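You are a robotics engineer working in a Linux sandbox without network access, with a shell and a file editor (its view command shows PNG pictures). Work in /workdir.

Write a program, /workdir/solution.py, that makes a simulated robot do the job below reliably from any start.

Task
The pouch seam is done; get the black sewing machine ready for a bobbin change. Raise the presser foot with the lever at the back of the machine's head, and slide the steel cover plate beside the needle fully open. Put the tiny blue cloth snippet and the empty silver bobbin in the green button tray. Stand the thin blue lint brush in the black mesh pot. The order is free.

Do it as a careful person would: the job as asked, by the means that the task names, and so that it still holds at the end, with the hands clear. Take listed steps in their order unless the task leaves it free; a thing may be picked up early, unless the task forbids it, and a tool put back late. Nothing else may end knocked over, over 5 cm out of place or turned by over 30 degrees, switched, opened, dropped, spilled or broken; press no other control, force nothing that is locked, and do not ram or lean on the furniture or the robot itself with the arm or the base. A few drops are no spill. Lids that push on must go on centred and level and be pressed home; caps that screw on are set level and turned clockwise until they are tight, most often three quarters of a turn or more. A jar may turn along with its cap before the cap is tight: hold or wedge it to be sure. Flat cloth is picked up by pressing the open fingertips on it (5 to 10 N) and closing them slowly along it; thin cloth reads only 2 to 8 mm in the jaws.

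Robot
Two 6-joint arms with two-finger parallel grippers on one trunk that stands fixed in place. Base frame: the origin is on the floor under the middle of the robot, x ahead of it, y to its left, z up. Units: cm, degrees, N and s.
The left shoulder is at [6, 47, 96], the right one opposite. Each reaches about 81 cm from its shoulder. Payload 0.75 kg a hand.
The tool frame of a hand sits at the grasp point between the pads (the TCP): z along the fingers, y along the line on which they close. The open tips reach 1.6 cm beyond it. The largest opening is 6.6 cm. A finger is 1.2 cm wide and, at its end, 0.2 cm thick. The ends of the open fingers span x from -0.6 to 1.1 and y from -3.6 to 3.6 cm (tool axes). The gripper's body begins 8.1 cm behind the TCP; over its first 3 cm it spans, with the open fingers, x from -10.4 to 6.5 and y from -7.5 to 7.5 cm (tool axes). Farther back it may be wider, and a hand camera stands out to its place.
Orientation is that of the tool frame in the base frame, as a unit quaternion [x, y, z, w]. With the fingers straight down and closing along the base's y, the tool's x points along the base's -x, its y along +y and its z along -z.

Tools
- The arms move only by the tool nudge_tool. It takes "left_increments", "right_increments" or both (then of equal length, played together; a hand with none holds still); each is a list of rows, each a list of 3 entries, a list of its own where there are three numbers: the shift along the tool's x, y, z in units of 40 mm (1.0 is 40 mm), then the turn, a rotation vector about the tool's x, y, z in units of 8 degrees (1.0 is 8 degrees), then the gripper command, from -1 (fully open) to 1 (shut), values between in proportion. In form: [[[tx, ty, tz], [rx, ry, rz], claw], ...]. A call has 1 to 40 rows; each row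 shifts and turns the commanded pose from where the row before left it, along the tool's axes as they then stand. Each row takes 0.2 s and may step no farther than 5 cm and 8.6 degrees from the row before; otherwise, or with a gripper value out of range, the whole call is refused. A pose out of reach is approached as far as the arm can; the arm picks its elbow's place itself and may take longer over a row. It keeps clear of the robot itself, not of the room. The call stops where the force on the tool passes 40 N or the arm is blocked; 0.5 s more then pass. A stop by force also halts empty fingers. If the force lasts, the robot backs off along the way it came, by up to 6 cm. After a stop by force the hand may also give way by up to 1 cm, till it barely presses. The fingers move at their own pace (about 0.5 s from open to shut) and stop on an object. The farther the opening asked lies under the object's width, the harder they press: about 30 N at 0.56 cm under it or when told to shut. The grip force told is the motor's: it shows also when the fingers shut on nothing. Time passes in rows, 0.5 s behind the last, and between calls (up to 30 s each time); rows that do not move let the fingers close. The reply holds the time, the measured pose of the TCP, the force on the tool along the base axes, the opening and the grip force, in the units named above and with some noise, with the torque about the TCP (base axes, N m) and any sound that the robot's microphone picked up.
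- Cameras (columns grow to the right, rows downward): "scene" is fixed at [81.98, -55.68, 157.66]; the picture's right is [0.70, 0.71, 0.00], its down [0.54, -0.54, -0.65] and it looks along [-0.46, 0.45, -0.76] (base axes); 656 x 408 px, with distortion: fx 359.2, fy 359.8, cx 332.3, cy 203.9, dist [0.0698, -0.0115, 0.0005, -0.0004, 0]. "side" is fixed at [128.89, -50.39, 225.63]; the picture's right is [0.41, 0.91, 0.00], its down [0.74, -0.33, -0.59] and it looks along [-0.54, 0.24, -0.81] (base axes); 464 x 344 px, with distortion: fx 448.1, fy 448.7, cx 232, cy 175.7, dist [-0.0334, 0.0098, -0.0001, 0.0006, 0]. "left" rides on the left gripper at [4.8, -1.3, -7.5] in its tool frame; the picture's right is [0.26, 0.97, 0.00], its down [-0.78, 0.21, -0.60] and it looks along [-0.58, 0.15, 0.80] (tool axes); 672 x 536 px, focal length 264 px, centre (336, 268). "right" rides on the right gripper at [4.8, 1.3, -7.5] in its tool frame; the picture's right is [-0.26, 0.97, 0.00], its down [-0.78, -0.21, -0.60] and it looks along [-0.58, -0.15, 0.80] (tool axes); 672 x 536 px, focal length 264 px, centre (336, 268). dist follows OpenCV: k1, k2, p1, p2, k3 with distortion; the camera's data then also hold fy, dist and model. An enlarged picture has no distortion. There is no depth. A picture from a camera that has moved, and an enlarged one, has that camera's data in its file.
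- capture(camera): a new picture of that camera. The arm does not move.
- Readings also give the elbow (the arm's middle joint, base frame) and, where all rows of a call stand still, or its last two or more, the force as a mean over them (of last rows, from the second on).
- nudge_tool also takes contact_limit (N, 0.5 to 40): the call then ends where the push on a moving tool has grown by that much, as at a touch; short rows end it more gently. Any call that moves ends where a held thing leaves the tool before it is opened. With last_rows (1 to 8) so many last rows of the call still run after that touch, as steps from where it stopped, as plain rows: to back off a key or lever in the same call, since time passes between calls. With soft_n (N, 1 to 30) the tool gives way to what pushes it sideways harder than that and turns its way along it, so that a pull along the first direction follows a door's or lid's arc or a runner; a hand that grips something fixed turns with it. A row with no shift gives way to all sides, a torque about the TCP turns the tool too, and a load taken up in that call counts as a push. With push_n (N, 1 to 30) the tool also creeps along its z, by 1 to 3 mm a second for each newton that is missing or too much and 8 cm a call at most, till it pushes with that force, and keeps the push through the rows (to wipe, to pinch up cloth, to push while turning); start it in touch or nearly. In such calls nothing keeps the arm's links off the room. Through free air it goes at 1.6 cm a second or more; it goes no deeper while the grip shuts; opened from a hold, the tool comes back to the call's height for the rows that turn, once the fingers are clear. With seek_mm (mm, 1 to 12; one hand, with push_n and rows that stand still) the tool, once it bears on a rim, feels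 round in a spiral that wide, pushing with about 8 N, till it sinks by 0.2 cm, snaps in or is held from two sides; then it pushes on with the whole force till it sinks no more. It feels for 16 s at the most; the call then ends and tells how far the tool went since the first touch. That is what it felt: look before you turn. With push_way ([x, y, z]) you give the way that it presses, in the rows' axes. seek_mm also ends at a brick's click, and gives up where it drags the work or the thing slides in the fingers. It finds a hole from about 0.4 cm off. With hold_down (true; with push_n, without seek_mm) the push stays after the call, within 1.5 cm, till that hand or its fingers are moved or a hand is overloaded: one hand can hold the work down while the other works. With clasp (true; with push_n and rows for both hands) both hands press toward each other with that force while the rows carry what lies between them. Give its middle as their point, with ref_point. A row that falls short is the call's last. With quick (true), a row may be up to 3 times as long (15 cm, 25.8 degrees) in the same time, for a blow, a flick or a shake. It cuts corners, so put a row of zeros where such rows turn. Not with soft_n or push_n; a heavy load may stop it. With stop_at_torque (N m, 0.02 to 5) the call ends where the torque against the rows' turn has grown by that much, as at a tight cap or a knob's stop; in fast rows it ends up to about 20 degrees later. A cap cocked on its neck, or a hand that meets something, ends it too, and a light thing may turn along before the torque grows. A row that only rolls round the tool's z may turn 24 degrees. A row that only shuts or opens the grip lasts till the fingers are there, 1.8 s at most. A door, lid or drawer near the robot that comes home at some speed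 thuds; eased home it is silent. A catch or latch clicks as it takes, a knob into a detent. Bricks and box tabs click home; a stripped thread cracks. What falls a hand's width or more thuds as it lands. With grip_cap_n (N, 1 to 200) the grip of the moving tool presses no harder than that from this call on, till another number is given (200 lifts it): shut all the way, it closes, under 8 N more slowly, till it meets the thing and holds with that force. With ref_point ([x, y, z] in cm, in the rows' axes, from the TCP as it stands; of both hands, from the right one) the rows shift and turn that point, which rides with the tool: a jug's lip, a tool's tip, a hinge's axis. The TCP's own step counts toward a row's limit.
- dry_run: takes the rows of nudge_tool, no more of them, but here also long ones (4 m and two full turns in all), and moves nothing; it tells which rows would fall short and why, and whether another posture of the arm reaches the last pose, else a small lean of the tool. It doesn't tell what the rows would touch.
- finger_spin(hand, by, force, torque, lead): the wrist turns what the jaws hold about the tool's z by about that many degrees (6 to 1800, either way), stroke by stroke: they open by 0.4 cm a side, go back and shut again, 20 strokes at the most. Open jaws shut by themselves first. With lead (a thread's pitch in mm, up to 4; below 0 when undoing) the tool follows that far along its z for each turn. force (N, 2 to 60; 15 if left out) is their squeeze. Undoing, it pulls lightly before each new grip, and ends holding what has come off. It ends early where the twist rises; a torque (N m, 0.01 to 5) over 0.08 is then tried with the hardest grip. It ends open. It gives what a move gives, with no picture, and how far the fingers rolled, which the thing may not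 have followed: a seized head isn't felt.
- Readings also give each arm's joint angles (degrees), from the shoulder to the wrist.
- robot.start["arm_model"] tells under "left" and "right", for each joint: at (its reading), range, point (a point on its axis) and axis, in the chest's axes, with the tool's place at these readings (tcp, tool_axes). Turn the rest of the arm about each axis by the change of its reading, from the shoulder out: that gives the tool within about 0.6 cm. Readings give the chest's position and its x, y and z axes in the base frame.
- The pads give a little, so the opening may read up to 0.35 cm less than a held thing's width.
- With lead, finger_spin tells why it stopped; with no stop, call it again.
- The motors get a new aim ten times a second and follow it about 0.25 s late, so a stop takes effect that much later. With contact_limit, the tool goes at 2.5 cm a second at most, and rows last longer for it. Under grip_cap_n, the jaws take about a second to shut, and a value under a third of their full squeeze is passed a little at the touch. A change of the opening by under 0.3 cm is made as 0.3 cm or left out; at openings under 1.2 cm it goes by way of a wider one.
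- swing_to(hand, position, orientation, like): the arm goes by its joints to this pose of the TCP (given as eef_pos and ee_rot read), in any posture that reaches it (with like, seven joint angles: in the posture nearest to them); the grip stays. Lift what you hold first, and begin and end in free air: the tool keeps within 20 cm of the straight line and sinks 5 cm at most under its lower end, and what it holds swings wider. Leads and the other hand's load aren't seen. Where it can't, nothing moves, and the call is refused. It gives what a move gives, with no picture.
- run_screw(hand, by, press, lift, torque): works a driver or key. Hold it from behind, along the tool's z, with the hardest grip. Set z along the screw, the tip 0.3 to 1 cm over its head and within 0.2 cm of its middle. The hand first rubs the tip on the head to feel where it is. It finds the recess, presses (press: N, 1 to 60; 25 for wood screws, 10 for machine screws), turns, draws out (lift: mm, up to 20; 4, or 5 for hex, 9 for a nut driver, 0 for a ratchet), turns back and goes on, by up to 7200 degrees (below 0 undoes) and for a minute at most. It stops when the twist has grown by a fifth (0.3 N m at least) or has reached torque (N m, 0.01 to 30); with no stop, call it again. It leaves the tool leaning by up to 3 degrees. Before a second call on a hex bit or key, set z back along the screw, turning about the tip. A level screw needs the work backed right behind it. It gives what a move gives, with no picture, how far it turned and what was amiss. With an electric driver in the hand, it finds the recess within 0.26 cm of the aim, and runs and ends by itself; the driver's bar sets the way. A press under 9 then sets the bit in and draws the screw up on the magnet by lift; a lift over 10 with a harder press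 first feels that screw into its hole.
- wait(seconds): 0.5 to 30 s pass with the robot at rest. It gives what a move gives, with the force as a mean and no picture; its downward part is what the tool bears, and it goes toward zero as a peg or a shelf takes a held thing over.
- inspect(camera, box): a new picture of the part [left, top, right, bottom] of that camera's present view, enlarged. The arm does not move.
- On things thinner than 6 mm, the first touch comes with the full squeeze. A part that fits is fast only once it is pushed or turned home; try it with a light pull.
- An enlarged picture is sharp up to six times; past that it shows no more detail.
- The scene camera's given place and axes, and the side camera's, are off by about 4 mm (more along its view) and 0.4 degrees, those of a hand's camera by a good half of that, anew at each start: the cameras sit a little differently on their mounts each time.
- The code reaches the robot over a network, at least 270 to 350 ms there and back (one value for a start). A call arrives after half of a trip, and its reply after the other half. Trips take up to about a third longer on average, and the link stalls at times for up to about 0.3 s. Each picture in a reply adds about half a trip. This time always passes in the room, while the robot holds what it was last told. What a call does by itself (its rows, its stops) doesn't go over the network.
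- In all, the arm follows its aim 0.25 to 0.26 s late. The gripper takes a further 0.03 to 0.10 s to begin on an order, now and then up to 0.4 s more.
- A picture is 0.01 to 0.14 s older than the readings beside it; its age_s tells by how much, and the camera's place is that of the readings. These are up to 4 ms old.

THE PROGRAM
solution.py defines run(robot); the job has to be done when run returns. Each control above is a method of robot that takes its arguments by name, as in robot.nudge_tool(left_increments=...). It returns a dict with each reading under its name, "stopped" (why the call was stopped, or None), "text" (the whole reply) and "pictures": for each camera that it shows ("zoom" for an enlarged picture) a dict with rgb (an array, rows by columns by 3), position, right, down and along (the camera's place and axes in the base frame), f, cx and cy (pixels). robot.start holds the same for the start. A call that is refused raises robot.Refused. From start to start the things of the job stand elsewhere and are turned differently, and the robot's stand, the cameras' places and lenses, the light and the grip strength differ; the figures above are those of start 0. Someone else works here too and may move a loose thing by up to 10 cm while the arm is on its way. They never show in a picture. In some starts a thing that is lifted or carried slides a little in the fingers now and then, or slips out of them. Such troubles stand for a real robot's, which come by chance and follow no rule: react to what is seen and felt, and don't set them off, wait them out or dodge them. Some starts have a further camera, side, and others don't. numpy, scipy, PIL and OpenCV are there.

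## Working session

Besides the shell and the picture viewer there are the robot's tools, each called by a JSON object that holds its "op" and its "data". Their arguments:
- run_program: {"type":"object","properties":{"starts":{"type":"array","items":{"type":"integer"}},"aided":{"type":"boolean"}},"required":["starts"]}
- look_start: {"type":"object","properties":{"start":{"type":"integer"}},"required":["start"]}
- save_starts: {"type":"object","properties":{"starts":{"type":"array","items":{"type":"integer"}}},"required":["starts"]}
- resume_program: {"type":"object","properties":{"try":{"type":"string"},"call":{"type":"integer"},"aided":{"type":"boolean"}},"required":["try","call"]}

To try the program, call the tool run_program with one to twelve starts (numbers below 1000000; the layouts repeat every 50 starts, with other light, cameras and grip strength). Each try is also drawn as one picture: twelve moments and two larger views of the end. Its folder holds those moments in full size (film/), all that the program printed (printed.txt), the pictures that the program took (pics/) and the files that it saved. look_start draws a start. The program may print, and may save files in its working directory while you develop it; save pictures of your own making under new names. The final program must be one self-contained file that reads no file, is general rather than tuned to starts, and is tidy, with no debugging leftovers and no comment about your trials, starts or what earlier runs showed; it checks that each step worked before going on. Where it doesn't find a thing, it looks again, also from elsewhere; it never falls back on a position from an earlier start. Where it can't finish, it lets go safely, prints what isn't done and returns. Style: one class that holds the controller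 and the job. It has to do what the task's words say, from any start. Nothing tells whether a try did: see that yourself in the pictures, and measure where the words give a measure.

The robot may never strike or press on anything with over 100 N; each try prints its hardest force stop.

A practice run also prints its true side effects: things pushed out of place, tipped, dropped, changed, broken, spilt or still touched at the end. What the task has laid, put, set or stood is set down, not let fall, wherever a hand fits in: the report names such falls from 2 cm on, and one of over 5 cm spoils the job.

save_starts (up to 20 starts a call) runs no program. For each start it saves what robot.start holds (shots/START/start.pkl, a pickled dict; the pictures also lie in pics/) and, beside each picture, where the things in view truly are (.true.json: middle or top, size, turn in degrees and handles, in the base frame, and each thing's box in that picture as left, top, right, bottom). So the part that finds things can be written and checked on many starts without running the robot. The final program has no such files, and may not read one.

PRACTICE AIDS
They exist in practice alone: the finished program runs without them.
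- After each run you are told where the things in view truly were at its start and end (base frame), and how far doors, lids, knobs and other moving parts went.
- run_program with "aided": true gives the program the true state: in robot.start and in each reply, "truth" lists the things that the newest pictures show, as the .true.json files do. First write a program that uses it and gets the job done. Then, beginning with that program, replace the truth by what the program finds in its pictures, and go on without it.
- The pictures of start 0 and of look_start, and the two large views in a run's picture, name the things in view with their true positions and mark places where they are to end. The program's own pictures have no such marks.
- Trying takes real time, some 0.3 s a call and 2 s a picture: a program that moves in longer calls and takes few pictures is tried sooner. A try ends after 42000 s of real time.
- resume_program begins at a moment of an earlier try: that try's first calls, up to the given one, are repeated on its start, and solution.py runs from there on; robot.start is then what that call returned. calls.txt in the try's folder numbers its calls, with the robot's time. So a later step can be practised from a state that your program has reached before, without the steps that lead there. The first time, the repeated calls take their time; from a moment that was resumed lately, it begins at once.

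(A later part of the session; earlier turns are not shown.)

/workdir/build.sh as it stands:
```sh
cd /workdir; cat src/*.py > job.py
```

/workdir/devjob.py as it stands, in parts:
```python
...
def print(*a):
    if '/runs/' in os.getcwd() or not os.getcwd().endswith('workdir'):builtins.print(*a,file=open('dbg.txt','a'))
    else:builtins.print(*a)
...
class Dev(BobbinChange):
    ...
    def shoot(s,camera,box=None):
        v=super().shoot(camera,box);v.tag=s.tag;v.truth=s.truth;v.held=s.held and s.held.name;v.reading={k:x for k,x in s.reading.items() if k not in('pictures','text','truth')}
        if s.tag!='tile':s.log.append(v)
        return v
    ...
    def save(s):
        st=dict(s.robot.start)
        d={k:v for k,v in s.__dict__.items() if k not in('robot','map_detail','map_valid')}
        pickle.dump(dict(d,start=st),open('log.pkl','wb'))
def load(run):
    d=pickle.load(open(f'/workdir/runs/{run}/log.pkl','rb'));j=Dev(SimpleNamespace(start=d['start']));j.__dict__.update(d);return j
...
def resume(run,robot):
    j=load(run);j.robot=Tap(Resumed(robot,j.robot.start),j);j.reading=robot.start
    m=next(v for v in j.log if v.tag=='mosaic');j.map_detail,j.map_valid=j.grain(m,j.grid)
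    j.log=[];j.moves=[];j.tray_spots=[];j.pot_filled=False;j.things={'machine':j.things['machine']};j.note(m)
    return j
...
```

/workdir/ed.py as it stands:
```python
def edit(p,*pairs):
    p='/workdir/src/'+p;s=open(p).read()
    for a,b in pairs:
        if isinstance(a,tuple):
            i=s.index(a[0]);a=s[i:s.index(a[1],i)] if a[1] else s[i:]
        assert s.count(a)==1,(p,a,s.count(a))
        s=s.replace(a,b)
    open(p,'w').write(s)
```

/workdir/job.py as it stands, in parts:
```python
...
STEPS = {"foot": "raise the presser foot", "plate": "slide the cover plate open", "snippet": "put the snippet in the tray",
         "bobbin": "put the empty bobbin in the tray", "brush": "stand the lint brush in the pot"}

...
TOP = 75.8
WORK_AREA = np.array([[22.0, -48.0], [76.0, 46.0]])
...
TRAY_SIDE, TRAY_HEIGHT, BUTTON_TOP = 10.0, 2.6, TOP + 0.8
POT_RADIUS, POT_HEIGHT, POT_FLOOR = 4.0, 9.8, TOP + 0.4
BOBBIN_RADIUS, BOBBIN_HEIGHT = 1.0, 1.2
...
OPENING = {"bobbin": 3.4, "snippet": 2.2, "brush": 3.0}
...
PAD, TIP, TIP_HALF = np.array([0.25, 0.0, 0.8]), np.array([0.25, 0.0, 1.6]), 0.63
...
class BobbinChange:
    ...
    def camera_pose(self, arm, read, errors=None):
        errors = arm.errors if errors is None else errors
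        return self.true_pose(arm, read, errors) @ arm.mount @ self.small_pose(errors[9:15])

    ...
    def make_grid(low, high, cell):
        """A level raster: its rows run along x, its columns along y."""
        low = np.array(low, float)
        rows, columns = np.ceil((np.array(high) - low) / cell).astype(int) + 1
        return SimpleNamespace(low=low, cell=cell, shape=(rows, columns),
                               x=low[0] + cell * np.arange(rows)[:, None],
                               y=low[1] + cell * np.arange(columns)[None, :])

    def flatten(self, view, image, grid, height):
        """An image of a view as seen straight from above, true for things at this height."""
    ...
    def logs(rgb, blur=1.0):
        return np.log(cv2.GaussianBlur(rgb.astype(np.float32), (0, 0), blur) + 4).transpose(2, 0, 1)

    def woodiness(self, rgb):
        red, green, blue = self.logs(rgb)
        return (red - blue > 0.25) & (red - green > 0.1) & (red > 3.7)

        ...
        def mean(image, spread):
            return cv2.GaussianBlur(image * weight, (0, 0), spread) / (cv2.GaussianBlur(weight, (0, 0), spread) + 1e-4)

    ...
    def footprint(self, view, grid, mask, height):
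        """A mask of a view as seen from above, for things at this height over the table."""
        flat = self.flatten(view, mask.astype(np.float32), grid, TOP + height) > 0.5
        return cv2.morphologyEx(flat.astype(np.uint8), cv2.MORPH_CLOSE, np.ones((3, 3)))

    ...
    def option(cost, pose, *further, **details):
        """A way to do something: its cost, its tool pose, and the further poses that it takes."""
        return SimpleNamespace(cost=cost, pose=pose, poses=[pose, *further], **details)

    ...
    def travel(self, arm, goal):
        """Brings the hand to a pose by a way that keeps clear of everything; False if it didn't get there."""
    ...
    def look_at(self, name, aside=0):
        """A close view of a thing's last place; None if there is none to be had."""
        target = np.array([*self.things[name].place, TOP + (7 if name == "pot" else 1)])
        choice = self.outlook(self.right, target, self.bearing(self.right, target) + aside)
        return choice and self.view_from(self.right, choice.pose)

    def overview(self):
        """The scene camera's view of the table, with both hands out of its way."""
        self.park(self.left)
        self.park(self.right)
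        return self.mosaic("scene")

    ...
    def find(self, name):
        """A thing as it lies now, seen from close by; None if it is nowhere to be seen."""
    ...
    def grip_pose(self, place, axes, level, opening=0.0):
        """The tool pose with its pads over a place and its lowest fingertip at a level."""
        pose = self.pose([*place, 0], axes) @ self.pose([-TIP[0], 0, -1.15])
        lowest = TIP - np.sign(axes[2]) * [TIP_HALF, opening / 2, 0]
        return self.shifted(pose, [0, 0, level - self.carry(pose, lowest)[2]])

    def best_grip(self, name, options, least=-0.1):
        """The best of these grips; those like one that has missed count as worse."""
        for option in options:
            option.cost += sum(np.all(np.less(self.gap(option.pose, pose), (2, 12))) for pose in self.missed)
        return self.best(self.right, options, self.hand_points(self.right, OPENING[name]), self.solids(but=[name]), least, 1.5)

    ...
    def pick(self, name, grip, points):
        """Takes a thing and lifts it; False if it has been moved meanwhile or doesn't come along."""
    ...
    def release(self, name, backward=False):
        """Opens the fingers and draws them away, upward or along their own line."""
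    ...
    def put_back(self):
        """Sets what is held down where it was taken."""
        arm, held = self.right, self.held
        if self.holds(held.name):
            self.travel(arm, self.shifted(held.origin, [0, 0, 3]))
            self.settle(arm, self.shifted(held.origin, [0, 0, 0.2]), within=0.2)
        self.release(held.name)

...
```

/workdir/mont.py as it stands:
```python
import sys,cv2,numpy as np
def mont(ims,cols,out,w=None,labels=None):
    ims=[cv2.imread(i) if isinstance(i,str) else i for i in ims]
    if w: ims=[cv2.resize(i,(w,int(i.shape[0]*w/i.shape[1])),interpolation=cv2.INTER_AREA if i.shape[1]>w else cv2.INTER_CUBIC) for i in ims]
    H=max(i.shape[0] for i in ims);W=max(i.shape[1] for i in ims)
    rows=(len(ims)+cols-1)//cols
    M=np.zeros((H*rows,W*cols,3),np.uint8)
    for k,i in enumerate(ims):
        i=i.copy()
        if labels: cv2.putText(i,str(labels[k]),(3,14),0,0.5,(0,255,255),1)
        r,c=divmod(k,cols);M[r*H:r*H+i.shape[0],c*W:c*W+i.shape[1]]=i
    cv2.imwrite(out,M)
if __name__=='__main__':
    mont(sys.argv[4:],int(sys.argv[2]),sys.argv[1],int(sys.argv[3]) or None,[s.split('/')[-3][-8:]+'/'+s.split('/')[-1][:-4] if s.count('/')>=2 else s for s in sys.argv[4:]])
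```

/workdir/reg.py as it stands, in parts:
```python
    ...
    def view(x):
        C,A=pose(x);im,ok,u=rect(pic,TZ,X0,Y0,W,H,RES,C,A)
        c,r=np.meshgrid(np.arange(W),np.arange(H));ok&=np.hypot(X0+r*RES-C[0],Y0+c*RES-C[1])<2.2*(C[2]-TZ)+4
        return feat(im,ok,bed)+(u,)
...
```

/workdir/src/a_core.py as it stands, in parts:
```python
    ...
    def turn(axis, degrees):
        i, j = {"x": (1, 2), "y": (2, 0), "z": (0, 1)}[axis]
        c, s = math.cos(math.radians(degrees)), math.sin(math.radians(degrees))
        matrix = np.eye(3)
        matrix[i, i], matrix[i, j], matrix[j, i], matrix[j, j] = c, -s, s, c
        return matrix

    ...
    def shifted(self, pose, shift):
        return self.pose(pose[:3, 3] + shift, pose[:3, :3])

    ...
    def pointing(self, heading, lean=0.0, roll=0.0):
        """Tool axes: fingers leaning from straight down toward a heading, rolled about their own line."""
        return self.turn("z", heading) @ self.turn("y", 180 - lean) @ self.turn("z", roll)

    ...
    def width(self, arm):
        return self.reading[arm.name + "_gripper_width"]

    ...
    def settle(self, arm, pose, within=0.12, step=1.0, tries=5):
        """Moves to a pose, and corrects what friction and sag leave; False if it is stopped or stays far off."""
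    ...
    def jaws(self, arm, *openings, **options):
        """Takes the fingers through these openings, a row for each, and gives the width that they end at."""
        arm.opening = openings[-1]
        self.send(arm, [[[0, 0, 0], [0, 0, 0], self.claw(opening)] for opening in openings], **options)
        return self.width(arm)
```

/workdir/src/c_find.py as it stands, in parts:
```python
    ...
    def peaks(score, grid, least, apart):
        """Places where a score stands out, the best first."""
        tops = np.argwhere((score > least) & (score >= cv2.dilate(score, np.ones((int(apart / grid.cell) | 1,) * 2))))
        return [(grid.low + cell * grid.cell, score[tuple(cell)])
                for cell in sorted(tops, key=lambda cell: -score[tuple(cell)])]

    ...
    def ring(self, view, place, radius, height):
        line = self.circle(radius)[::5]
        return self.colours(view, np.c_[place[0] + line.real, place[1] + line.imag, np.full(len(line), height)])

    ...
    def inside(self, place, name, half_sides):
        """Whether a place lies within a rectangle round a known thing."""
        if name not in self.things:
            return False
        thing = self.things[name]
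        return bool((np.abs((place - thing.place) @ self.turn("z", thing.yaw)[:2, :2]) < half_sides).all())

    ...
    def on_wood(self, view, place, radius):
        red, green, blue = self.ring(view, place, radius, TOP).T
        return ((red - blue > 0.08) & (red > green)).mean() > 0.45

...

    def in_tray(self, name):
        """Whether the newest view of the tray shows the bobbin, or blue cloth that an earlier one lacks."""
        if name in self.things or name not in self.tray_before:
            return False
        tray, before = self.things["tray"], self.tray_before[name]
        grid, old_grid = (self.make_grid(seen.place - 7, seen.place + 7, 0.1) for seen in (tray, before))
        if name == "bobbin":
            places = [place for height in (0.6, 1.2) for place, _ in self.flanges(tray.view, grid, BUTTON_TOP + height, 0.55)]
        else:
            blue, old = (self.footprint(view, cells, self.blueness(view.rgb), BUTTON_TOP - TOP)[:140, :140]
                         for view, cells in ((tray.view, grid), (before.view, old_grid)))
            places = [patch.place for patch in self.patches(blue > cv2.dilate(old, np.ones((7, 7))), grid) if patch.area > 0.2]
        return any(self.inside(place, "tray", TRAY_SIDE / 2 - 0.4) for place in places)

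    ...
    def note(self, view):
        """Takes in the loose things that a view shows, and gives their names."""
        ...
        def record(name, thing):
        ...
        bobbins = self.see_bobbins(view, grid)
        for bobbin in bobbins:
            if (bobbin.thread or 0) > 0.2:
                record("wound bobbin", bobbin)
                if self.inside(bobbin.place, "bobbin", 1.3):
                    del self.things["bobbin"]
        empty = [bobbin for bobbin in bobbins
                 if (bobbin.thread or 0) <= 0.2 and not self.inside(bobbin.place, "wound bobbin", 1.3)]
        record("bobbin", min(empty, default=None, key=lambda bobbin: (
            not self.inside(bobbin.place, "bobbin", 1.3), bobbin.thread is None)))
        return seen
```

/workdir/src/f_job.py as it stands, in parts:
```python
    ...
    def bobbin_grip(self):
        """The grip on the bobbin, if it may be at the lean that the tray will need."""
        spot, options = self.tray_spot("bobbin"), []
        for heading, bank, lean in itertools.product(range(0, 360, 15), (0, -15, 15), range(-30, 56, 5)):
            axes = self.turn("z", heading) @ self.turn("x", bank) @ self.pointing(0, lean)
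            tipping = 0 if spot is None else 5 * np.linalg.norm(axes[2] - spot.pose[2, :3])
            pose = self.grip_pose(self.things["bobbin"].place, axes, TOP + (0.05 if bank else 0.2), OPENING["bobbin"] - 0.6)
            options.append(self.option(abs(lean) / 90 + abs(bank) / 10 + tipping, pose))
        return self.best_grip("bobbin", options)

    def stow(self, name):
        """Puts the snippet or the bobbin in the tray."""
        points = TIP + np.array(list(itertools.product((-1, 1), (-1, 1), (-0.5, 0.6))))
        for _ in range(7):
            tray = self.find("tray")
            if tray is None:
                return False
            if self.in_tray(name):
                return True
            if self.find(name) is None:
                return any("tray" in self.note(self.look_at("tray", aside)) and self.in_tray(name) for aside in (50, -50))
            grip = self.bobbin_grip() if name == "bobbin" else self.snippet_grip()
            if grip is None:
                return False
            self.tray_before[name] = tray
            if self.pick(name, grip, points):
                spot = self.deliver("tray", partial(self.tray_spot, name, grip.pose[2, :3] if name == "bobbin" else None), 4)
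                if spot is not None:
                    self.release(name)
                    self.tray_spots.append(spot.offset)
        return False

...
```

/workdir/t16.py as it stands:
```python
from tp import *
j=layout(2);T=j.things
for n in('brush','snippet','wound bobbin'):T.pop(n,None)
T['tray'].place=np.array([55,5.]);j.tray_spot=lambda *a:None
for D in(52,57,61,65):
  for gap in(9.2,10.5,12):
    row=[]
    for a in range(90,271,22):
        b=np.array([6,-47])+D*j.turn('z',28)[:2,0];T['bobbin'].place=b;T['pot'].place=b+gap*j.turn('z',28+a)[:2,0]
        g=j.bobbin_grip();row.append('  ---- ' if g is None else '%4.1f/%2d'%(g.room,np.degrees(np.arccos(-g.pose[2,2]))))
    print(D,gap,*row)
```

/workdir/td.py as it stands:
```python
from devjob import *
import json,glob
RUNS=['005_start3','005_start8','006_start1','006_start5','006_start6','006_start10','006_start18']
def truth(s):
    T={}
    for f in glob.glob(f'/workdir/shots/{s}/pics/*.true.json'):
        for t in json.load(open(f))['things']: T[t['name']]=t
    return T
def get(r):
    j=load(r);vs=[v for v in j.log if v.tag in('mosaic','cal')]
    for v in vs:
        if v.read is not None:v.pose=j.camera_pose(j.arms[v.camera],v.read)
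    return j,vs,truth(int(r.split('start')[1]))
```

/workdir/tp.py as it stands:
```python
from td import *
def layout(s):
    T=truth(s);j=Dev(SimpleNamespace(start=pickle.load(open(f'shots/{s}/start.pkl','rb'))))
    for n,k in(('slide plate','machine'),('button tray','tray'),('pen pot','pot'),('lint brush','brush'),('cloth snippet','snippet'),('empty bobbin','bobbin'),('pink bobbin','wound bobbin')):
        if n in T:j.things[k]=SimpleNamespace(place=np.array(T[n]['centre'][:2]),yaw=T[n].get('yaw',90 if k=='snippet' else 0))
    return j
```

```bash
cd /workdir && python - <<'E'
from tp import *
j=layout(2);a=j.right;print(a.upper,a.fore,a.palm,a.limits.tolist(),a.crank)
E
sed -i 's/^for D in(52,57,61,65)/import job;job.LONGEST_SPAN=float(sys.argv[1])\nfor D in(61,63,65)/; s/range(90,271,22)/range(147,214,11)/' t16.py; python t16.py 60; sed -i 's/itertools.product(range(0, 360, 15), (0, -15, 15), range(-30, 56, 5))/itertools.product(range(0, 360, 15), (0, -15, 15, -30, 30), range(-30, 56, 5))/' src/f_job.py; sh build.sh; python t16.py 58;  python t16.py 60
```

```text
30.58907321250515 30.00524954070537 19.971054053304247 [[-175.0, 175.0], [-104.0, 70.0], [2.0, 178.0], [-175.0, 175.0], [-105.0, 126.0], [-175.0, 175.0]] 11.22103775927528
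61 9.2  1.7/50  0.7/54  0.7/17   ----   0.1/17  0.7/51  1.1/50
61 10.5  1.6/45  1.0/54  1.7/17  0.6/10  0.8/10  1.5/33  1.6/50
61 12  2.0/40  1.4/50  1.1/10  0.9/15  1.3/15  1.1/15  1.5/40
63 9.2  1.3/42  0.3/56   ----    ----    ----   0.4/46  1.1/50
63 10.5  1.5/33  0.8/51  0.0/15  0.1/24  0.2/15  0.9/46  1.6/50
63 12  1.0/54  1.5/15  0.9/17  0.9/15  1.3/15  0.8/20  1.7/50
65 9.2  0.7/51 -0.0/56   ----    ----    ----    ----   0.5/56
65 10.5  0.9/46  0.5/56   ----    ----  -0.1/24   ----   0.9/51
65 12  1.0/54  0.8/17  0.9/17  0.7/28  0.4/20  0.8/20  1.4/24
61 9.2  1.7/50  0.7/54  0.8/41  0.1/35  0.5/33  1.1/31  1.1/50
61 10.5  1.6/45  1.0/54  1.4/38  0.8/21  0.8/10  1.5/33  1.6/50
61 12  2.0/40  1.4/50  1.2/15  0.9/15  1.3/15  1.1/15  1.5/40
63 9.2  1.3/42  0.8/38  0.4/38   ----    ----   1.1/31  1.1/50
63 10.5  1.5/33  1.3/41  1.4/38  0.1/24  0.7/35  1.2/33  1.6/50
63 12  1.0/54  1.5/15  0.9/17  1.4/24  1.3/21  0.8/20  1.7/50
65 9.2  0.7/51  0.4/41   ----    ----    ----   0.4/33  0.5/56
65 10.5  0.9/46  1.0/38  0.3/33   ----   0.0/38  1.2/33  0.9/51
65 12  1.0/54  1.1/30  1.0/30  0.0/24  1.2/38  1.6/35  1.4/24
61 9.2  1.7/50  0.7/54  0.7/17  0.1/35  1.1/31  1.1/31  1.1/50
61 10.5  1.6/45  1.0/54  1.4/38  0.6/10  0.8/10  1.5/33  1.6/50
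61 12  2.0/40  1.4/50  1.1/10  0.9/15  1.3/15  1.1/15  1.5/40
63 9.2  1.3/42  0.8/38  0.4/38   ----   0.5/33  1.1/31  1.1/50
63 10.5  1.5/33  1.3/41  1.4/38  0.7/33  1.5/33  1.2/33  1.6/50
63 12  1.0/54  1.5/15  0.9/17  0.9/15  1.3/15  0.8/20  1.7/50
65 9.2  0.7/51  0.4/41   ----    ----    ----   0.4/33  0.5/56
65 10.5  0.9/46  1.0/38  0.3/33   ----  -0.1/24  1.2/33  0.9/51
65 12  1.0/54  1.1/30  0.9/17  0.7/28  1.2/38  0.8/20  1.4/24
```

```bash
cd /workdir && grep -E "== (snippet|plate)" runs/016_start2/dbg.txt; t=$(grep "== snippet" runs/016_start2/dbg.txt | awk '{print $4}'); awk -v t=$t '$2>t-3 && $2<t+2' runs/016_start2/calls.txt
cat > solution.py <<'E'
import sys
sys.path.insert(0,'/workdir')
from devjob import *
def run(robot):
    j=resume('016_start2',robot);a=j.right
    for x in j.arms.values():x.excess=np.zeros(6);x.opening=6.6
    j.things.pop('snippet',None)
    pts=TIP + np.array(list(itertools.product((-1, 1), (-1, 1), (-0.5, 0.6))))
    def tb():return [(t['centre'],t.get('tilt')) for t in j.truth or [] if t['name']=='empty bobbin']
    try:
      for bank,lean in((15,0),(-15,20),(22,0),(-22,20),(22,20),(30,0),(-30,20),(30,20)):
        s=j.find('bobbin')
        if s is None:builtins.print('lost',tb());break
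        t0=tb()
        os=[j.option(0,j.grip_pose(s.place,j.turn("z",h)@j.turn("x",bank)@j.pointing(0,lean),TOP+0.05,OPENING["bobbin"]-0.6)) for h in range(0,360,15)]
        g=j.best_grip('bobbin',os)
        ok=j.pick('bobbin',g,pts);w=j.width(a);j.shoot('right');t1=tb()
        if ok:
            j.put_back();j.things['bobbin']=s
        j.shoot('right')
        builtins.print(bank,lean,ok,w,t0,t1,tb())
      s=j.find('bobbin')
      if s is not None:
        g=j.best_grip('bobbin',[j.option(0,j.grip_pose(s.place,j.pointing(h,-20),TOP+0.2)) for h in range(0,360,15)])
        j.pick('bobbin',g,pts)
        p=j.best_grip('bobbin',[j.option(0,j.grip_pose(s.place,j.pointing(h,50),TOP+0.8)) for h in range(0,360,15)]).pose
        j.travel(a,j.shifted(p,[0,0,3]));j.settle(a,p);j.release('bobbin');j.things['bobbin']=s
      for aside in(0,50,-50):j.look_at('bobbin',aside);builtins.print(tb())
      j.overview()
    finally:j.save()
E
```

```text
== plate True 230.8
== snippet True 297.5
122 295.0 s nudge_tool
123 297.5 s nudge_tool
124 297.8 s capture
```

{"op": "resume_program", "data": {"try": "016_start2", "call": 124, "aided": true}}

```text
start 2: the program ran to its end; ended at 574 s after 175 calls; force stops 1, the hardest at 40 N; side effects: none; picture: runs/017_start2/film.png
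truly, at the start (base frame, cm): presser foot lever middle [39.9, 15.3, 83.9], turned to -0.0 degrees (shut 0.0, open 80.0); slide plate middle [45.0, 10.6, 75.9], slid to 0.0 (shut 0.0, open 5.2); cloth snippet middle [42.2, -7.9, 76.0], its own corners [[42.8, -8.7, 75.8], [42.5, -6.6, 75.8], [41.7, -6.5, 76.0], [41.8, -9.0, 76.2]], 100% lying open; button tray middle [58.7, -14.3, 77.1], turned -2.0 degrees; empty bobbin middle [49.9, -22.6, 76.4], turned -148.0 degrees; lint brush middle [39.2, -21.8, 76.2], turned -90.0 degrees; pen pot middle [60.8, -36.4, 80.7], turned 49.0 degrees; foot pressure screw middle [43.2, 15.4, 95.6], turned to 0.0 degrees (shut -180.0, open 180.0); thread take-up lever middle [45.0, 13.7, 92.0], slid to -0.0 (shut -3.5, open 1.2); thread tension dial middle [43.1, 12.8, 86.1], turned to 0.0 degrees (shut -120.0, open 120.0); needle bar middle [44.6, 15.1, 86.5], slid to 0.77 (shut -0.3, open 2.9); presser foot middle [43.4, 15.0, 81.6], slid to -0.0 (shut 0.0, open 1.0); navy thread spool middle [45.0, 36.8, 96.8], turned 90.0 degrees; pink bobbin middle [33.2, -30.0, 76.4], turned 90.0 degrees; bobbin winder lever middle [41.9, 41.2, 95.4], turned to 0.0 degrees (shut 0.0, open 50.0); winder spindle middle [46.2, 40.8, 95.0], turned to 0.0 degrees (shut 0.0, open 360.0)
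truly, at the end (base frame, cm): presser foot lever middle [38.0, 15.3, 88.2], turned to 80.0 degrees (shut 0.0, open 80.0); slide plate middle [45.0, 5.4, 75.9], slid to 5.2 (shut 0.0, open 5.2); cloth snippet middle [58.9, -14.0, 76.9], its own corners [[59.4, -13.9, 76.8], [59.0, -13.4, 76.6], [58.2, -13.5, 76.6], [58.7, -14.8, 76.6]], 72% lying open; button tray middle [58.7, -14.3, 77.1], turned -2.0 degrees; empty bobbin middle [49.3, -36.8, 76.4], turned -6.0 degrees; lint brush middle [39.2, -21.8, 76.2], turned -90.0 degrees; pen pot middle [60.8, -36.4, 80.7], turned 49.0 degrees; hand crank middle [45.0, 54.8, 95.6], turned to -0.0 degrees (shut 0.0, open 360.0); pink bobbin middle [33.2, -30.0, 76.4], turned 90.0 degrees; black thread spool middle [32.9, 87.4, 77.9], turned 90.0 degrees; white thread spool middle [37.2, 84.4, 77.9], turned 90.0 degrees
truly, parts that move: presser foot lever turns from 0 (shut) to 80 (open) degrees: -0 at the start, -0 to 80 on the way, 80 at the end; slide plate slides from 0 (shut) to 52 (open) mm: 0 at the start, 0 to 52 on the way, 52 at the end; foot pressure screw turns from -180 (shut) to 180 (open) degrees: 0 at the start, 0 to 0 on the way, 0 at the end; thread take-up lever slides from -35 (shut) to 12 (open) mm: -0 at the start, -0 to -0 on the way, -0 at the end; thread tension dial turns from -120 (shut) to 120 (open) degrees: 0 at the start, 0 to 0 on the way, 0 at the end; needle bar slides from -3 (shut) to 29 (open) mm: 7.7 at the start, 7.7 to 7.7 on the way, 7.7 at the end; presser foot slides from 0 (shut) to 10 (open) mm: -0 at the start, -0 to 8.3 on the way, 8.3 at the end; bobbin winder lever turns from 0 (shut) to 50 (open) degrees: 0 at the start, 0 to 0 on the way, 0 at the end
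15 0 True 1.8 [([49.9, -22.6, 76.4], 0)] [([49.4, -22.7, 79.2], 15)] [([49.6, -22.8, 76.4], 0)]
-15 20 True 1.78 [([49.6, -22.8, 76.4], 0)] [([50.0, -22.7, 80.3], 14)] [([50.1, -22.8, 76.4], 0)]
22 0 False 3.39 [([50.1, -22.8, 76.4], 0)] [([49.5, -28.7, 76.4], 0)] [([49.5, -28.7, 76.4], 0)]
-22 20 True 1.81 [([49.5, -28.7, 76.4], 0)] [([49.8, -28.9, 79.2], 12)] [([49.8, -28.9, 76.4], 0)]
22 20 True 1.81 [([49.8, -28.9, 76.4], 0)] [([49.2, -28.8, 78.8], 10)] [([49.7, -28.8, 76.4], 0)]
30 0 False 3.0 [([49.7, -28.8, 76.4], 0)] [([49.8, -30.6, 76.4], 0)] [([49.8, -30.6, 76.4], 0)]
-30 20 False 3.0 [([49.8, -30.6, 76.4], 0)] [([49.3, -32.9, 76.4], 0)] [([49.3, -32.9, 76.4], 0)]
30 20 False 3.0 [([49.3, -32.9, 76.4], 0)] [([49.2, -35.7, 76.4], 0)] [([49.2, -35.7, 76.4], 0)]
[([49.3, -36.8, 76.4], 0)]
[([49.3, -36.8, 76.4], 0)]
[([49.3, -36.8, 76.4], 0)]
```

```bash
cd /workdir && grep -B4 -A3 STOP runs/017_start2/dbg.txt | cut -c1-170; tail -8 runs/017_start2/dbg.txt | cut -c1-170; grep -c . runs/017_start2/dbg.txt; grep excess runs/017_start2/dbg.txt
```

```text
excess [-0.25  0.93 -0.04  0.27 -0.34  0.55]
eased t 447.1 p [ 49.67 -27.84  78.06] F [0.0, -0.2, 1.4] w 0.0 23.9 q [  34.   49.   73.  -25.   75. -138.] 
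grip bobbin [-0.3  -0.5  -0.81] 0.07 1.76 [ 49.7 -30.4]
at [ 49.85 -29.82  78.11] t 470.1 p [ 49.95 -29.72  78.34] F [-10.0, -3.0, 13.5] w 3.31 0.1 q [ 34.  48.  76. -32.  75.  71.] 
  STOP stopped in row 1 (right hand): the force on the tool passed its limit at 40 N (the readings are from after the stop); the commanded pose is now the me
shut t 471.2 p [ 49.88 -30.05  78.04] F [14.5, 10.0, 0.9] w 1.86 0.1 q [ 34.  49.  76. -32.  75.  71.] 
lifted t 473.3 p [ 49.51 -29.69  80.56] F [6.1, 1.5, -8.3] w 0.0 25.7 q [ 34.  46.  76. -31.  78.  70.] 
excess [-0.29 -0.49 -0.32 -0.22  0.19 -0.27]
excess [-0.26  0.74  0.24  0.14 -0.34  0.8 ]
eased t 499.8 p [ 49.33 -32.21  77.73] F [-2.7, -1.3, 0.6] w 0.0 23.7 q [  28.   54.   66.  -22.   87. -156.] 
grip bobbin [ 0.34  0.   -0.94] 0.07 2.78 [ 49.1 -35.6]
at [ 48.79 -35.06  77.63] t 524.3 p [ 48.75 -35.13  77.58] F [-12.0, -5.4, 5.6] w 3.4 0.0 q [ 24.  34. 101. -28.  46. -76.] 
shut t 525.5 p [ 48.83 -35.13  77.58] F [-11.3, -5.5, 5.9] w 1.88 33.4 q [ 24.  34. 101. -28.  46. -76.] 
lifted t 527.5 p [ 48.57 -35.13  80.21] F [-2.6, -3.6, -8.7] w 1.88 33.0 q [ 24.  31. 101. -26.  49. -79.] 
excess [ 0.03 -0.57  0.65  0.14 -0.09  0.22]
eased t 541.8 p [ 49.05 -34.73  78.5 ] F [-6.8, -7.0, -3.3] w 1.88 33.2 q [ 35.  46.  88. -48.  73. 135.] 
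48
excess [ 0.14  0.51 -0.6  -0.15  0.54  0.43]
excess [ 0.1  -0.36  0.17 -0.14 -0.01  0.41]
excess [ 0.    0.23 -0.04 -0.23 -0.2   0.08]
excess [ 0.45  1.22  0.03 -0.82  0.01  0.31]
excess [-0.25  0.93 -0.04  0.27 -0.34  0.55]
excess [-0.29 -0.49 -0.32 -0.22  0.19 -0.27]
excess [-0.26  0.74  0.24  0.14 -0.34  0.8 ]
excess [ 0.03 -0.57  0.65  0.14 -0.09  0.22]
```

```bash
cd /workdir && sed -i 's/(0, -15, 15, -30, 30), range(-30, 56, 5)/(0, -12, 12, -22, 22), range(-30, 56, 5)/' src/f_job.py && sh build.sh
cat > solution.py <<'E'
import sys
sys.path.insert(0,'/workdir')
from devjob import *
def run(robot):
    j=resume('016_start2',robot);a=j.right
    for x in j.arms.values():x.excess=np.zeros(6);x.opening=6.6
    j.things.pop('snippet',None)
    pts=TIP + np.array(list(itertools.product((-1, 1), (-1, 1), (-0.5, 0.6))))
    def tb():return [(t['centre'],t.get('tilt')) for t in j.truth or [] if t['name']=='empty bobbin']
    try:
      for k in range(4):
        s=j.find('bobbin')
        if s is None:break
        g=j.best_grip('bobbin',[j.option(0,j.grip_pose(s.place,j.pointing(h,-35),TOP+0.1)) for h in range(0,360,15)])
        if not j.pick('bobbin',g,pts):continue
        p=j.best_grip('bobbin',[j.option(0,j.grip_pose([47,-24],j.pointing(h,52),TOP+0.55)) for h in range(0,360,15)]).pose
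        j.travel(a,j.shifted(p,[0,0,3]));j.shoot('right');builtins.print('held',tb());j.settle(a,p);j.jaws(a,2.3,2.3,2.6);j.release('bobbin');j.things['bobbin']=s;s.place=np.array([47,-24.])
        j.shoot('right');builtins.print('down',tb())
        if tb() and tb()[0][1]>45:break
      j.things['bobbin'].place=np.array(tb()[0][0][:2])
      for aside in(0,50,-50):j.look_at('bobbin',aside);builtins.print(tb())
      j.overview()
    finally:j.save()
E
```

```text
(no output)
```

{"op": "resume_program", "data": {"try": "016_start2", "call": 124, "aided": true}}

```text
start 2: the program ran to its end; ended at 365 s after 36 calls; force stops 0; side effects: none; picture: runs/018_start2/film.png
truly, at the start (base frame, cm): presser foot lever middle [39.9, 15.3, 83.9], turned to -0.0 degrees (shut 0.0, open 80.0); slide plate middle [45.0, 10.6, 75.9], slid to 0.0 (shut 0.0, open 5.2); cloth snippet middle [42.2, -7.9, 76.0], its own corners [[42.8, -8.7, 75.8], [42.5, -6.6, 75.8], [41.7, -6.5, 76.0], [41.8, -9.0, 76.2]], 100% lying open; button tray middle [58.7, -14.3, 77.1], turned -2.0 degrees; empty bobbin middle [49.9, -22.6, 76.4], turned -148.0 degrees; lint brush middle [39.2, -21.8, 76.2], turned -90.0 degrees; pen pot middle [60.8, -36.4, 80.7], turned 49.0 degrees; foot pressure screw middle [43.2, 15.4, 95.6], turned to 0.0 degrees (shut -180.0, open 180.0); thread take-up lever middle [45.0, 13.7, 92.0], slid to -0.0 (shut -3.5, open 1.2); thread tension dial middle [43.1, 12.8, 86.1], turned to 0.0 degrees (shut -120.0, open 120.0); needle bar middle [44.6, 15.1, 86.5], slid to 0.77 (shut -0.3, open 2.9); presser foot middle [43.4, 15.0, 81.6], slid to -0.0 (shut 0.0, open 1.0); navy thread spool middle [45.0, 36.8, 96.8], turned 90.0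 degrees; pink bobbin middle [33.2, -30.0, 76.4], turned 90.0 degrees; bobbin winder lever middle [41.9, 41.2, 95.4], turned to 0.0 degrees (shut 0.0, open 50.0); winder spindle middle [46.2, 40.8, 95.0], turned to 0.0 degrees (shut 0.0, open 360.0)
truly, at the end (base frame, cm): presser foot lever middle [38.0, 15.3, 88.2], turned to 80.0 degrees (shut 0.0, open 80.0); slide plate middle [45.0, 5.4, 75.9], slid to 5.2 (shut 0.0, open 5.2); cloth snippet middle [58.9, -14.0, 76.9], its own corners [[59.4, -13.9, 76.8], [59.0, -13.4, 76.6], [58.2, -13.5, 76.6], [58.7, -14.8, 76.6]], 72% lying open; button tray middle [58.7, -14.3, 77.1], turned -2.0 degrees; empty bobbin middle [46.9, -24.4, 76.7], turned 30.0 degrees; lint brush middle [39.2, -21.8, 76.2], turned -90.0 degrees; pen pot middle [60.8, -36.4, 80.7], turned 49.0 degrees; hand crank middle [45.0, 54.8, 95.6], turned to -0.0 degrees (shut 0.0, open 360.0); pink bobbin middle [33.2, -30.0, 76.4], turned 90.0 degrees; pink thread spool middle [34.5, 78.0, 77.9], turned 90.0 degrees; black thread spool middle [32.9, 87.4, 77.9], turned 90.0 degrees; white thread spool middle [37.2, 84.4, 77.9], turned 90.0 degrees
truly, parts that move: presser foot lever turns from 0 (shut) to 80 (open) degrees: -0 at the start, -0 to 80 on the way, 80 at the end; slide plate slides from 0 (shut) to 52 (open) mm: 0 at the start, 0 to 52 on the way, 52 at the end; foot pressure screw turns from -180 (shut) to 180 (open) degrees: 0 at the start, 0 to 0 on the way, 0 at the end; thread take-up lever slides from -35 (shut) to 12 (open) mm: -0 at the start, -0 to -0 on the way, -0 at the end; thread tension dial turns from -120 (shut) to 120 (open) degrees: 0 at the start, 0 to 0 on the way, 0 at the end; needle bar slides from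 -3 (shut) to 29 (open) mm: 7.7 at the start, 7.7 to 7.7 on the way, 7.7 at the end; presser foot slides from 0 (shut) to 10 (open) mm: -0 at the start, -0 to -0 on the way, -0 at the end; bobbin winder lever turns from 0 (shut) to 50 (open) degrees: 0 at the start, 0 to 0 on the way, 0 at the end
held [([47.3, -24.3, 80.4], 87)]
down [([46.9, -24.4, 76.7], 90)]
[([46.9, -24.4, 76.7], 90)]
[([46.9, -24.4, 76.7], 90)]
[([46.9, -24.4, 76.7], 90)]
```

```bash
cd /workdir && cat > t10.py <<'E'
from td import *
from mont import mont
j=load('018_start2');ims=[]
for v in j.log[-4:]:
    g=j.make_grid([32,-40],[66,-8],0.06)
    f=j.flatten(v,v.rgb,g,TOP+1);r,gr,b=j.logs(v.rgb)
    m=j.footprint(v,g,r-b<0.25,1.0)
    ims+=[f[...,::-1],cv2.cvtColor(m*255,cv2.COLOR_GRAY2BGR)]
mont(ims,4,'v/a.png',420)
E
python t10.py; tail -3 runs/018_start2/calls.txt; awk '$2>325 && $2<345' runs/018_start2/calls.txt
```

```text
158 364.1 s inspect
159 364.7 s inspect
160 365.1 s inspect
136 326.0 s nudge_tool
137 326.3 s capture
138 328.1 s nudge_tool
139 329.2 s nudge_tool
140 332.2 s nudge_tool
141 333.4 s nudge_tool
142 335.3 s nudge_tool
143 337.0 s nudge_tool
144 337.4 s capture
145 343.0 s nudge_tool
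146 343.3 s capture
```

View /workdir/v/a.png

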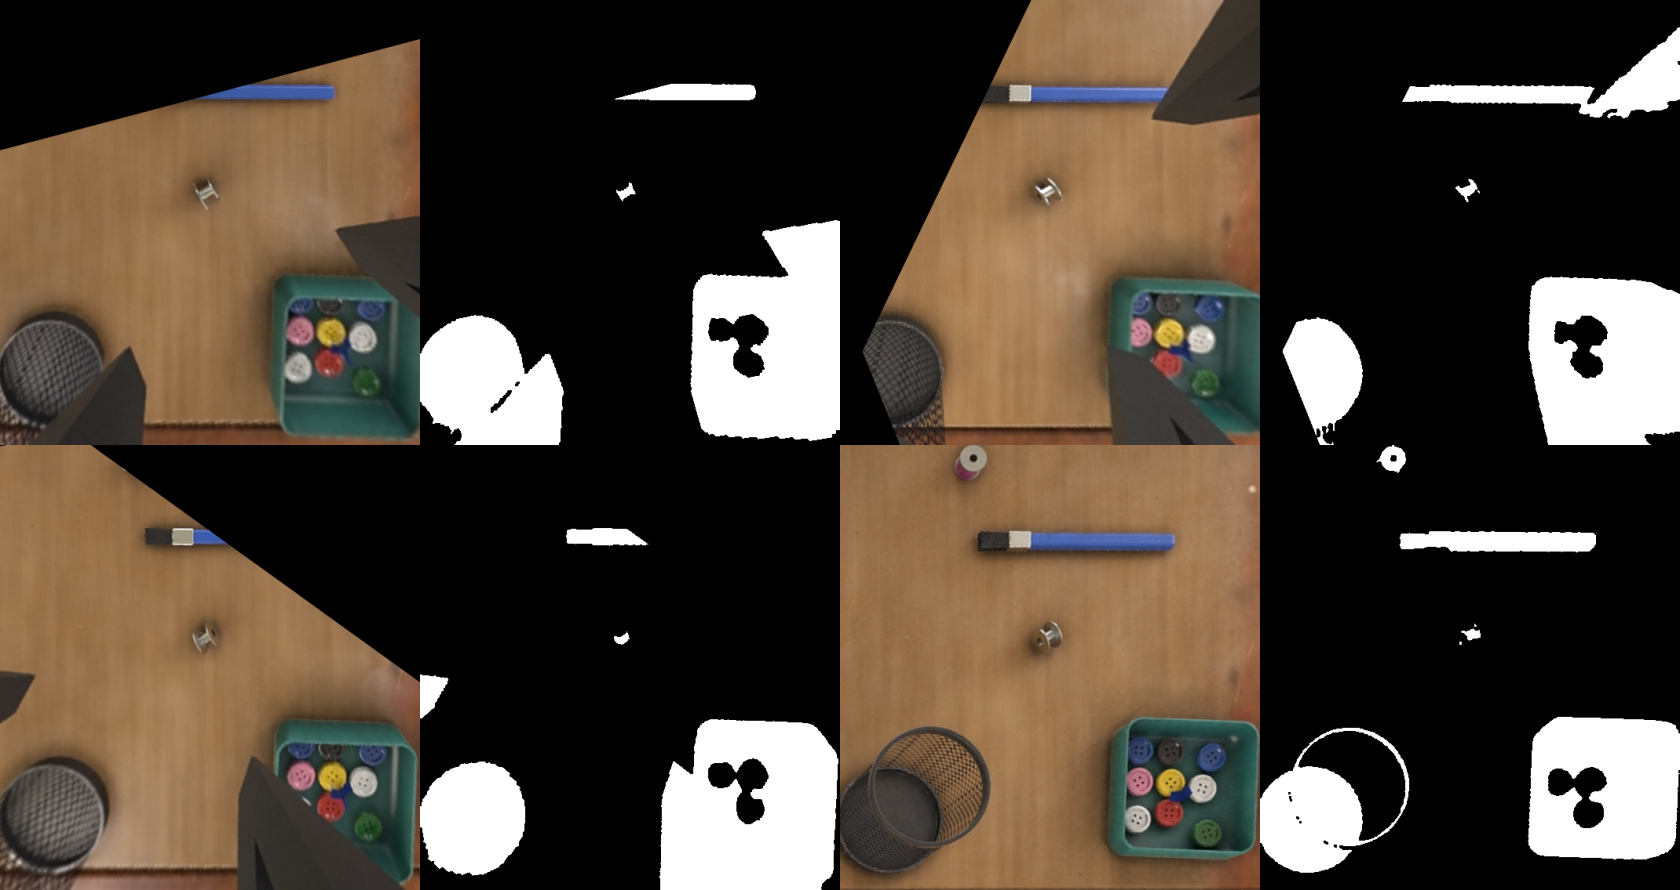

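```bash
cd /workdir && python - <<'E'
from ed import edit
edit('c_find.py',
('''    def in_tray(self, name):''','''    def see_tipped_bobbin(self, view, grid):
        """A bobbin on its side: a small clump of edges, grey in places, with bare wood all round."""
        edges = np.abs(self.edges(view, grid, TOP + BOBBIN_RADIUS)).astype(np.float32)
        offsets = np.hypot(*np.mgrid[-26:27, -26:27]) * grid.cell
        inner, outer = offsets < 1.2, (offsets > 1.9) & (offsets < 2.6)
        score = cv2.filter2D(edges, -1, inner / inner.sum() - 2 * outer / outer.sum())
        for place, height in self.peaks(score, grid, 0.3, 4):
            red, green, blue = np.concatenate([self.ring(view, place, radius, TOP + BOBBIN_RADIUS) for radius in (0.2, 0.6)]).T
            taken = any(self.inside(place, name, halves) for name, halves in (
                ("tray", TRAY_SIDE / 2), ("pot", POT_RADIUS), ("wound bobbin", 1.8), ("snippet", 1.8), ("brush", [8.5, 1.4])))
            if (not taken and not self.inside(place - [0, 15], "machine", [13, 25])
                    and (np.abs(red - blue) < 0.3).mean() > 0.2 and self.on_wood(view, place, 2.2)):
                return SimpleNamespace(place=place, yaw=0.0, score=height)
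        return None

    def in_tray(self, name):'''))
E
sh build.sh; cat > t17.py <<'E'
from td import *
import os
rs=[r for r in sorted(os.listdir('runs')) if r[:3] in sys.argv[1:] and os.path.exists(f'runs/{r}/log.pkl')]
for r in rs:
    j=load(r);j.missed=[];j.tray_before={};j.pot_filled=False;j.held=None
    j.things={k:v for k,v in j.things.items() if k in('machine',) or r[:3]=='018'}
    out=[];n=0
    for i,v in enumerate(j.log):
        if v.camera=='left' or v.held:continue
        if v.read is not None:v.pose=j.camera_pose(j.arms[v.camera],v.read)
        j.note(v)
        g=j.make_grid(WORK_AREA[0],[WORK_AREA[1,0],j.things['machine'].place[1]+9],0.1)
        t=j.see_tipped_bobbin(v,g);n+=1
        if t is not None:
            b=[x['centre'] for x in v.truth or [] if x['name']=='empty bobbin']
            d=np.linalg.norm(t.place-b[0][:2]) if b else 99
            if d>2 or r[:3]=='018':out.append((i,v.camera,t.place.round(1).tolist(),round(float(t.score),2),round(float(d),1)))
    print(r,n,out)
E
python t17.py 018 016 012
```

```text
012_start14 45 [(0, 'scene', [33.6, -30.2], 0.52, 26.9), (8, 'right', [33.6, -30.2], 0.47, 26.9), (10, 'right', [25.9, 6.4], 0.31, 41.7), (19, 'scene', [25.8, -0.6], 0.38, 37.8), (31, 'scene', [28.6, -38.3], 0.35, 40.2), (33, 'scene', [28.9, -38.3], 0.35, 40.1), (34, 'right', [55.5, -48.0], 0.32, 48.8), (44, 'scene', [29.0, -38.4], 0.34, 40.1), (48, 'scene', [29.6, -17.4], 0.47, 21.3), (49, 'right', [33.2, -16.4], 0.38, 18.4), (52, 'right', [24.2, 15.4], 0.37, 24.8), (61, 'scene', [28.9, -38.3], 0.35, 40.1)]
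012_start18 41 [(8, 'right', [29.2, -13.2], 0.47, 30.2), (17, 'right', [56.6, -20.6], 0.42, 4.6), (21, 'right', [56.4, -20.3], 0.38, 4.5), (24, 'right', [65.8, -19.5], 0.38, 7.1), (33, 'scene', [31.0, -29.5], 0.32, 30.8), (40, 'right', [76.0, -34.0], 0.31, 29.9), (42, 'scene', [38.0, -37.7], 0.39, 37.9), (49, 'scene', [31.0, -23.0], 0.31, 33.9), (50, 'scene', [36.5, -37.6], 0.34, 38.8), (51, 'right', [76.0, -18.6], 0.45, 18.1), (53, 'scene', [36.5, -37.6], 0.34, 38.8), (56, 'scene', [36.5, -37.6], 0.34, 38.8)]
012_start3 25 [(13, 'right', [64.4, -39.1], 0.31, 23.1), (28, 'right', [53.6, 8.3], 0.36, 25.5), (43, 'scene', [60.6, -20.5], 0.36, 28.4)]
012_start6 29 [(13, 'right', [69.1, -48.0], 0.44, 32.1), (46, 'scene', [23.7, -30.5], 0.31, 44.7), (52, 'right', [76.0, -9.9], 0.37, 21.8), (54, 'scene', [30.2, -38.5], 0.35, 46.5)]
012_start7 38 [(19, 'right', [70.0, -26.6], 0.3, 22.8), (45, 'scene', [38.4, -20.0], 0.41, 23.9), (49, 'scene', [28.6, -25.6], 0.5, 34.1)]
012_start8 31 [(8, 'right', [29.8, -16.3], 0.5, 26.5), (9, 'right', [30.1, -15.6], 0.33, 26.2), (13, 'right', [72.0, -48.0], 0.45, 32.9), (18, 'scene', [29.6, 1.9], 0.35, 33.9), (19, 'right', [76.0, -39.5], 0.43, 28.4), (27, 'scene', [40.9, -2.9], 0.48, 22.3), (33, 'right', [76.0, -15.2], 0.32, 18.6), (36, 'scene', [35.9, -43.8], 0.38, 41.8), (38, 'scene', [23.6, -31.2], 0.44, 41.6), (39, 'right', [32.3, -42.9], 0.3, 43.1), (42, 'scene', [35.9, -43.8], 0.36, 41.8), (50, 'scene', [35.9, -43.8], 0.37, 41.8)]
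016_start10 29 [(23, 'right', [58.6, -18.1], 0.47, 15.8), (41, 'right', [76.0, 27.1], 0.31, 30.9), (47, 'scene', [63.5, -44.5], 0.31, 54.1), (48, 'scene', [63.5, -44.5], 0.34, 54.1)]
016_start18 40 [(8, 'right', [29.3, -13.1], 0.47, 30.1), (17, 'right', [65.3, -20.7], 0.38, 7.2), (27, 'scene', [32.3, 1.6], 0.31, 27.5), (39, 'scene', [36.5, -37.6], 0.34, 41.0), (51, 'scene', [38.0, -37.7], 0.39, 40.1), (57, 'right', [76.0, -2.9], 0.5, 13.4), (58, 'scene', [30.8, -29.8], 0.43, 39.9), (59, 'scene', [36.5, -37.6], 0.34, 41.0)]
016_start2 25 [(8, 'right', [29.1, -16.0], 0.47, 21.8), (16, 'right', [60.3, -32.0], 0.32, 14.0), (18, 'scene', [22.0, -27.0], 0.44, 28.2), (24, 'right', [60.5, -32.0], 0.35, 14.2), (25, 'right', [59.8, -32.0], 0.3, 13.7), (27, 'scene', [22.0, -34.3], 0.45, 30.3), (34, 'right', [76.0, 6.9], 0.32, 26.1), (36, 'scene', [22.0, -34.3], 0.43, 43.7), (37, 'right', [29.6, -27.5], 0.31, 33.9), (44, 'scene', [22.0, -34.3], 0.42, 43.7)]
016_start4 35 [(24, 'right', [76.0, -2.2], 0.47, 30.6), (42, 'scene', [27.9, -6.9], 0.46, 27.3), (46, 'scene', [27.7, -7.1], 0.4, 27.6), (53, 'scene', [29.4, -37.7], 0.36, 42.9)]
016_start5 25 [(12, 'right', [31.7, 3.1], 0.33, 33.7), (27, 'scene', [30.5, -21.9], 0.35, 16.5), (37, 'right', [76.0, 19.9], 0.34, 40.5)]
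016_start9 25 [(8, 'right', [28.5, -15.6], 0.4, 22.9), (13, 'right', [69.5, -48.0], 0.43, 40.9), (19, 'right', [51.2, -30.5], 0.31, 19.0), (27, 'scene', [27.2, -4.1], 0.37, 24.9), (33, 'right', [76.0, -15.1], 0.37, 14.5), (36, 'scene', [22.0, -35.0], 0.32, 47.0)]
018_start2 8 [(0, 'right', [49.8, -22.4], 0.51, 0.2), (1, 'scene', [22.0, -34.3], 0.41, 30.3), (2, 'right', [49.8, -22.4], 0.34, 0.2), (4, 'right', [47.3, -25.5], 0.36, 1.2), (5, 'right', [46.6, -24.3], 0.51, 0.3), (6, 'right', [46.7, -24.2], 0.61, 0.3), (7, 'right', [46.8, -24.5], 0.48, 0.1), (8, 'scene', [46.7, -24.1], 0.48, 0.4)]
```

```bash
cd /workdir && python - <<'E'
from ed import edit
edit('c_find.py',
(('''        score = cv2.filter2D(edges''','''    def in_tray'''),'''        score = cv2.filter2D(edges, -1, inner / inner.sum() - 2 * outer / outer.sum(), borderType=cv2.BORDER_CONSTANT)
        wood = self.footprint(view, grid, self.woodiness(view.rgb), 0.5).astype(np.float32)
        score *= cv2.filter2D(wood, -1, outer / outer.sum(), borderType=cv2.BORDER_CONSTANT) > 0.93
        for place, _ in self.peaks(score, grid, 0.4, 4):
            red, _, blue = np.concatenate([self.ring(view, place, radius, TOP + BOBBIN_RADIUS) for radius in (0.2, 0.6)]).T
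            taken = any(self.inside(place, name, 2.5) for name in ("pot", "wound bobbin", "snippet"))
            if (np.abs(red - blue) < 0.3).mean() > 0.2 and not (taken or self.inside(place - [0, 15], "machine", [15, 25])):
                return SimpleNamespace(place=place, yaw=0.0)
        return None

'''))
E
sh build.sh; sed -i 's/round(float(t.score),2),//' t17.py; python t17.py 018 016 012
```

```text
012_start14 45 [(0, 'scene', [33.6, -30.2], 26.9), (8, 'right', [33.6, -30.2], 26.9)]
012_start18 41 []
012_start3 25 []
012_start6 29 []
012_start7 38 []
012_start8 31 []
016_start10 29 []
016_start18 40 []
016_start2 25 [(8, 'right', [29.1, -16.0], 21.8)]
016_start4 35 []
016_start5 25 []
016_start9 25 [(8, 'right', [28.5, -15.6], 22.9)]
018_start2 8 [(0, 'right', [49.8, -22.4], 0.2), (5, 'right', [46.6, -24.3], 0.3), (6, 'right', [46.7, -24.2], 0.3), (7, 'right', [46.8, -24.5], 0.1), (8, 'scene', [46.7, -24.1], 0.4)]
```

```bash
cd /workdir && python - <<'E'
from ed import edit
edit('c_find.py',
('''        record("bobbin", min(empty, default=None, key=lambda bobbin: (
''','''        if not empty and "bobbin" in self.tray_before:
            record("bobbin", self.see_tipped_bobbin(view, grid))
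        record("bobbin", min(empty, default=None, key=lambda bobbin: (
'''))
edit('f_job.py',
('''            self.tray_before[name] = tray
            if self.pick(name, grip, points):
''','''            picked = self.pick(name, grip, points)
            self.tray_before[name] = tray
            if picked:
'''),
('''            if self.in_tray(name):
                return True
            if self.find(name) is None:
                return any("tray" in self.note(self.look_at("tray", aside)) and self.in_tray(name) for aside in (50, -50))
''','''            if self.in_tray(name):
                del self.tray_before[name]
                return True
            if self.find(name) is None:
                return any("tray" in self.note(self.look_at("tray", aside)) and self.in_tray(name) for aside in (50, -50))
'''))
E
sh build.sh
cat > solution.py <<'E'
import sys
sys.path.insert(0,'/workdir')
from devjob import *
def run(robot):
    j=resume('016_start2',robot);a=j.right
    for x in j.arms.values():x.excess=np.zeros(6);x.opening=6.6
    j.things.pop('snippet',None);j.things.pop('bobbin',None);j.tray_before={'bobbin':j.things['tray']};j.tray_spots=[np.zeros(2)]
    try:builtins.print(j.stow('bobbin'),[(t['centre'],t.get('tilt')) for t in j.truth or [] if t['name']=='empty bobbin'])
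    finally:j.save()
E
```

```text
(no output)
```

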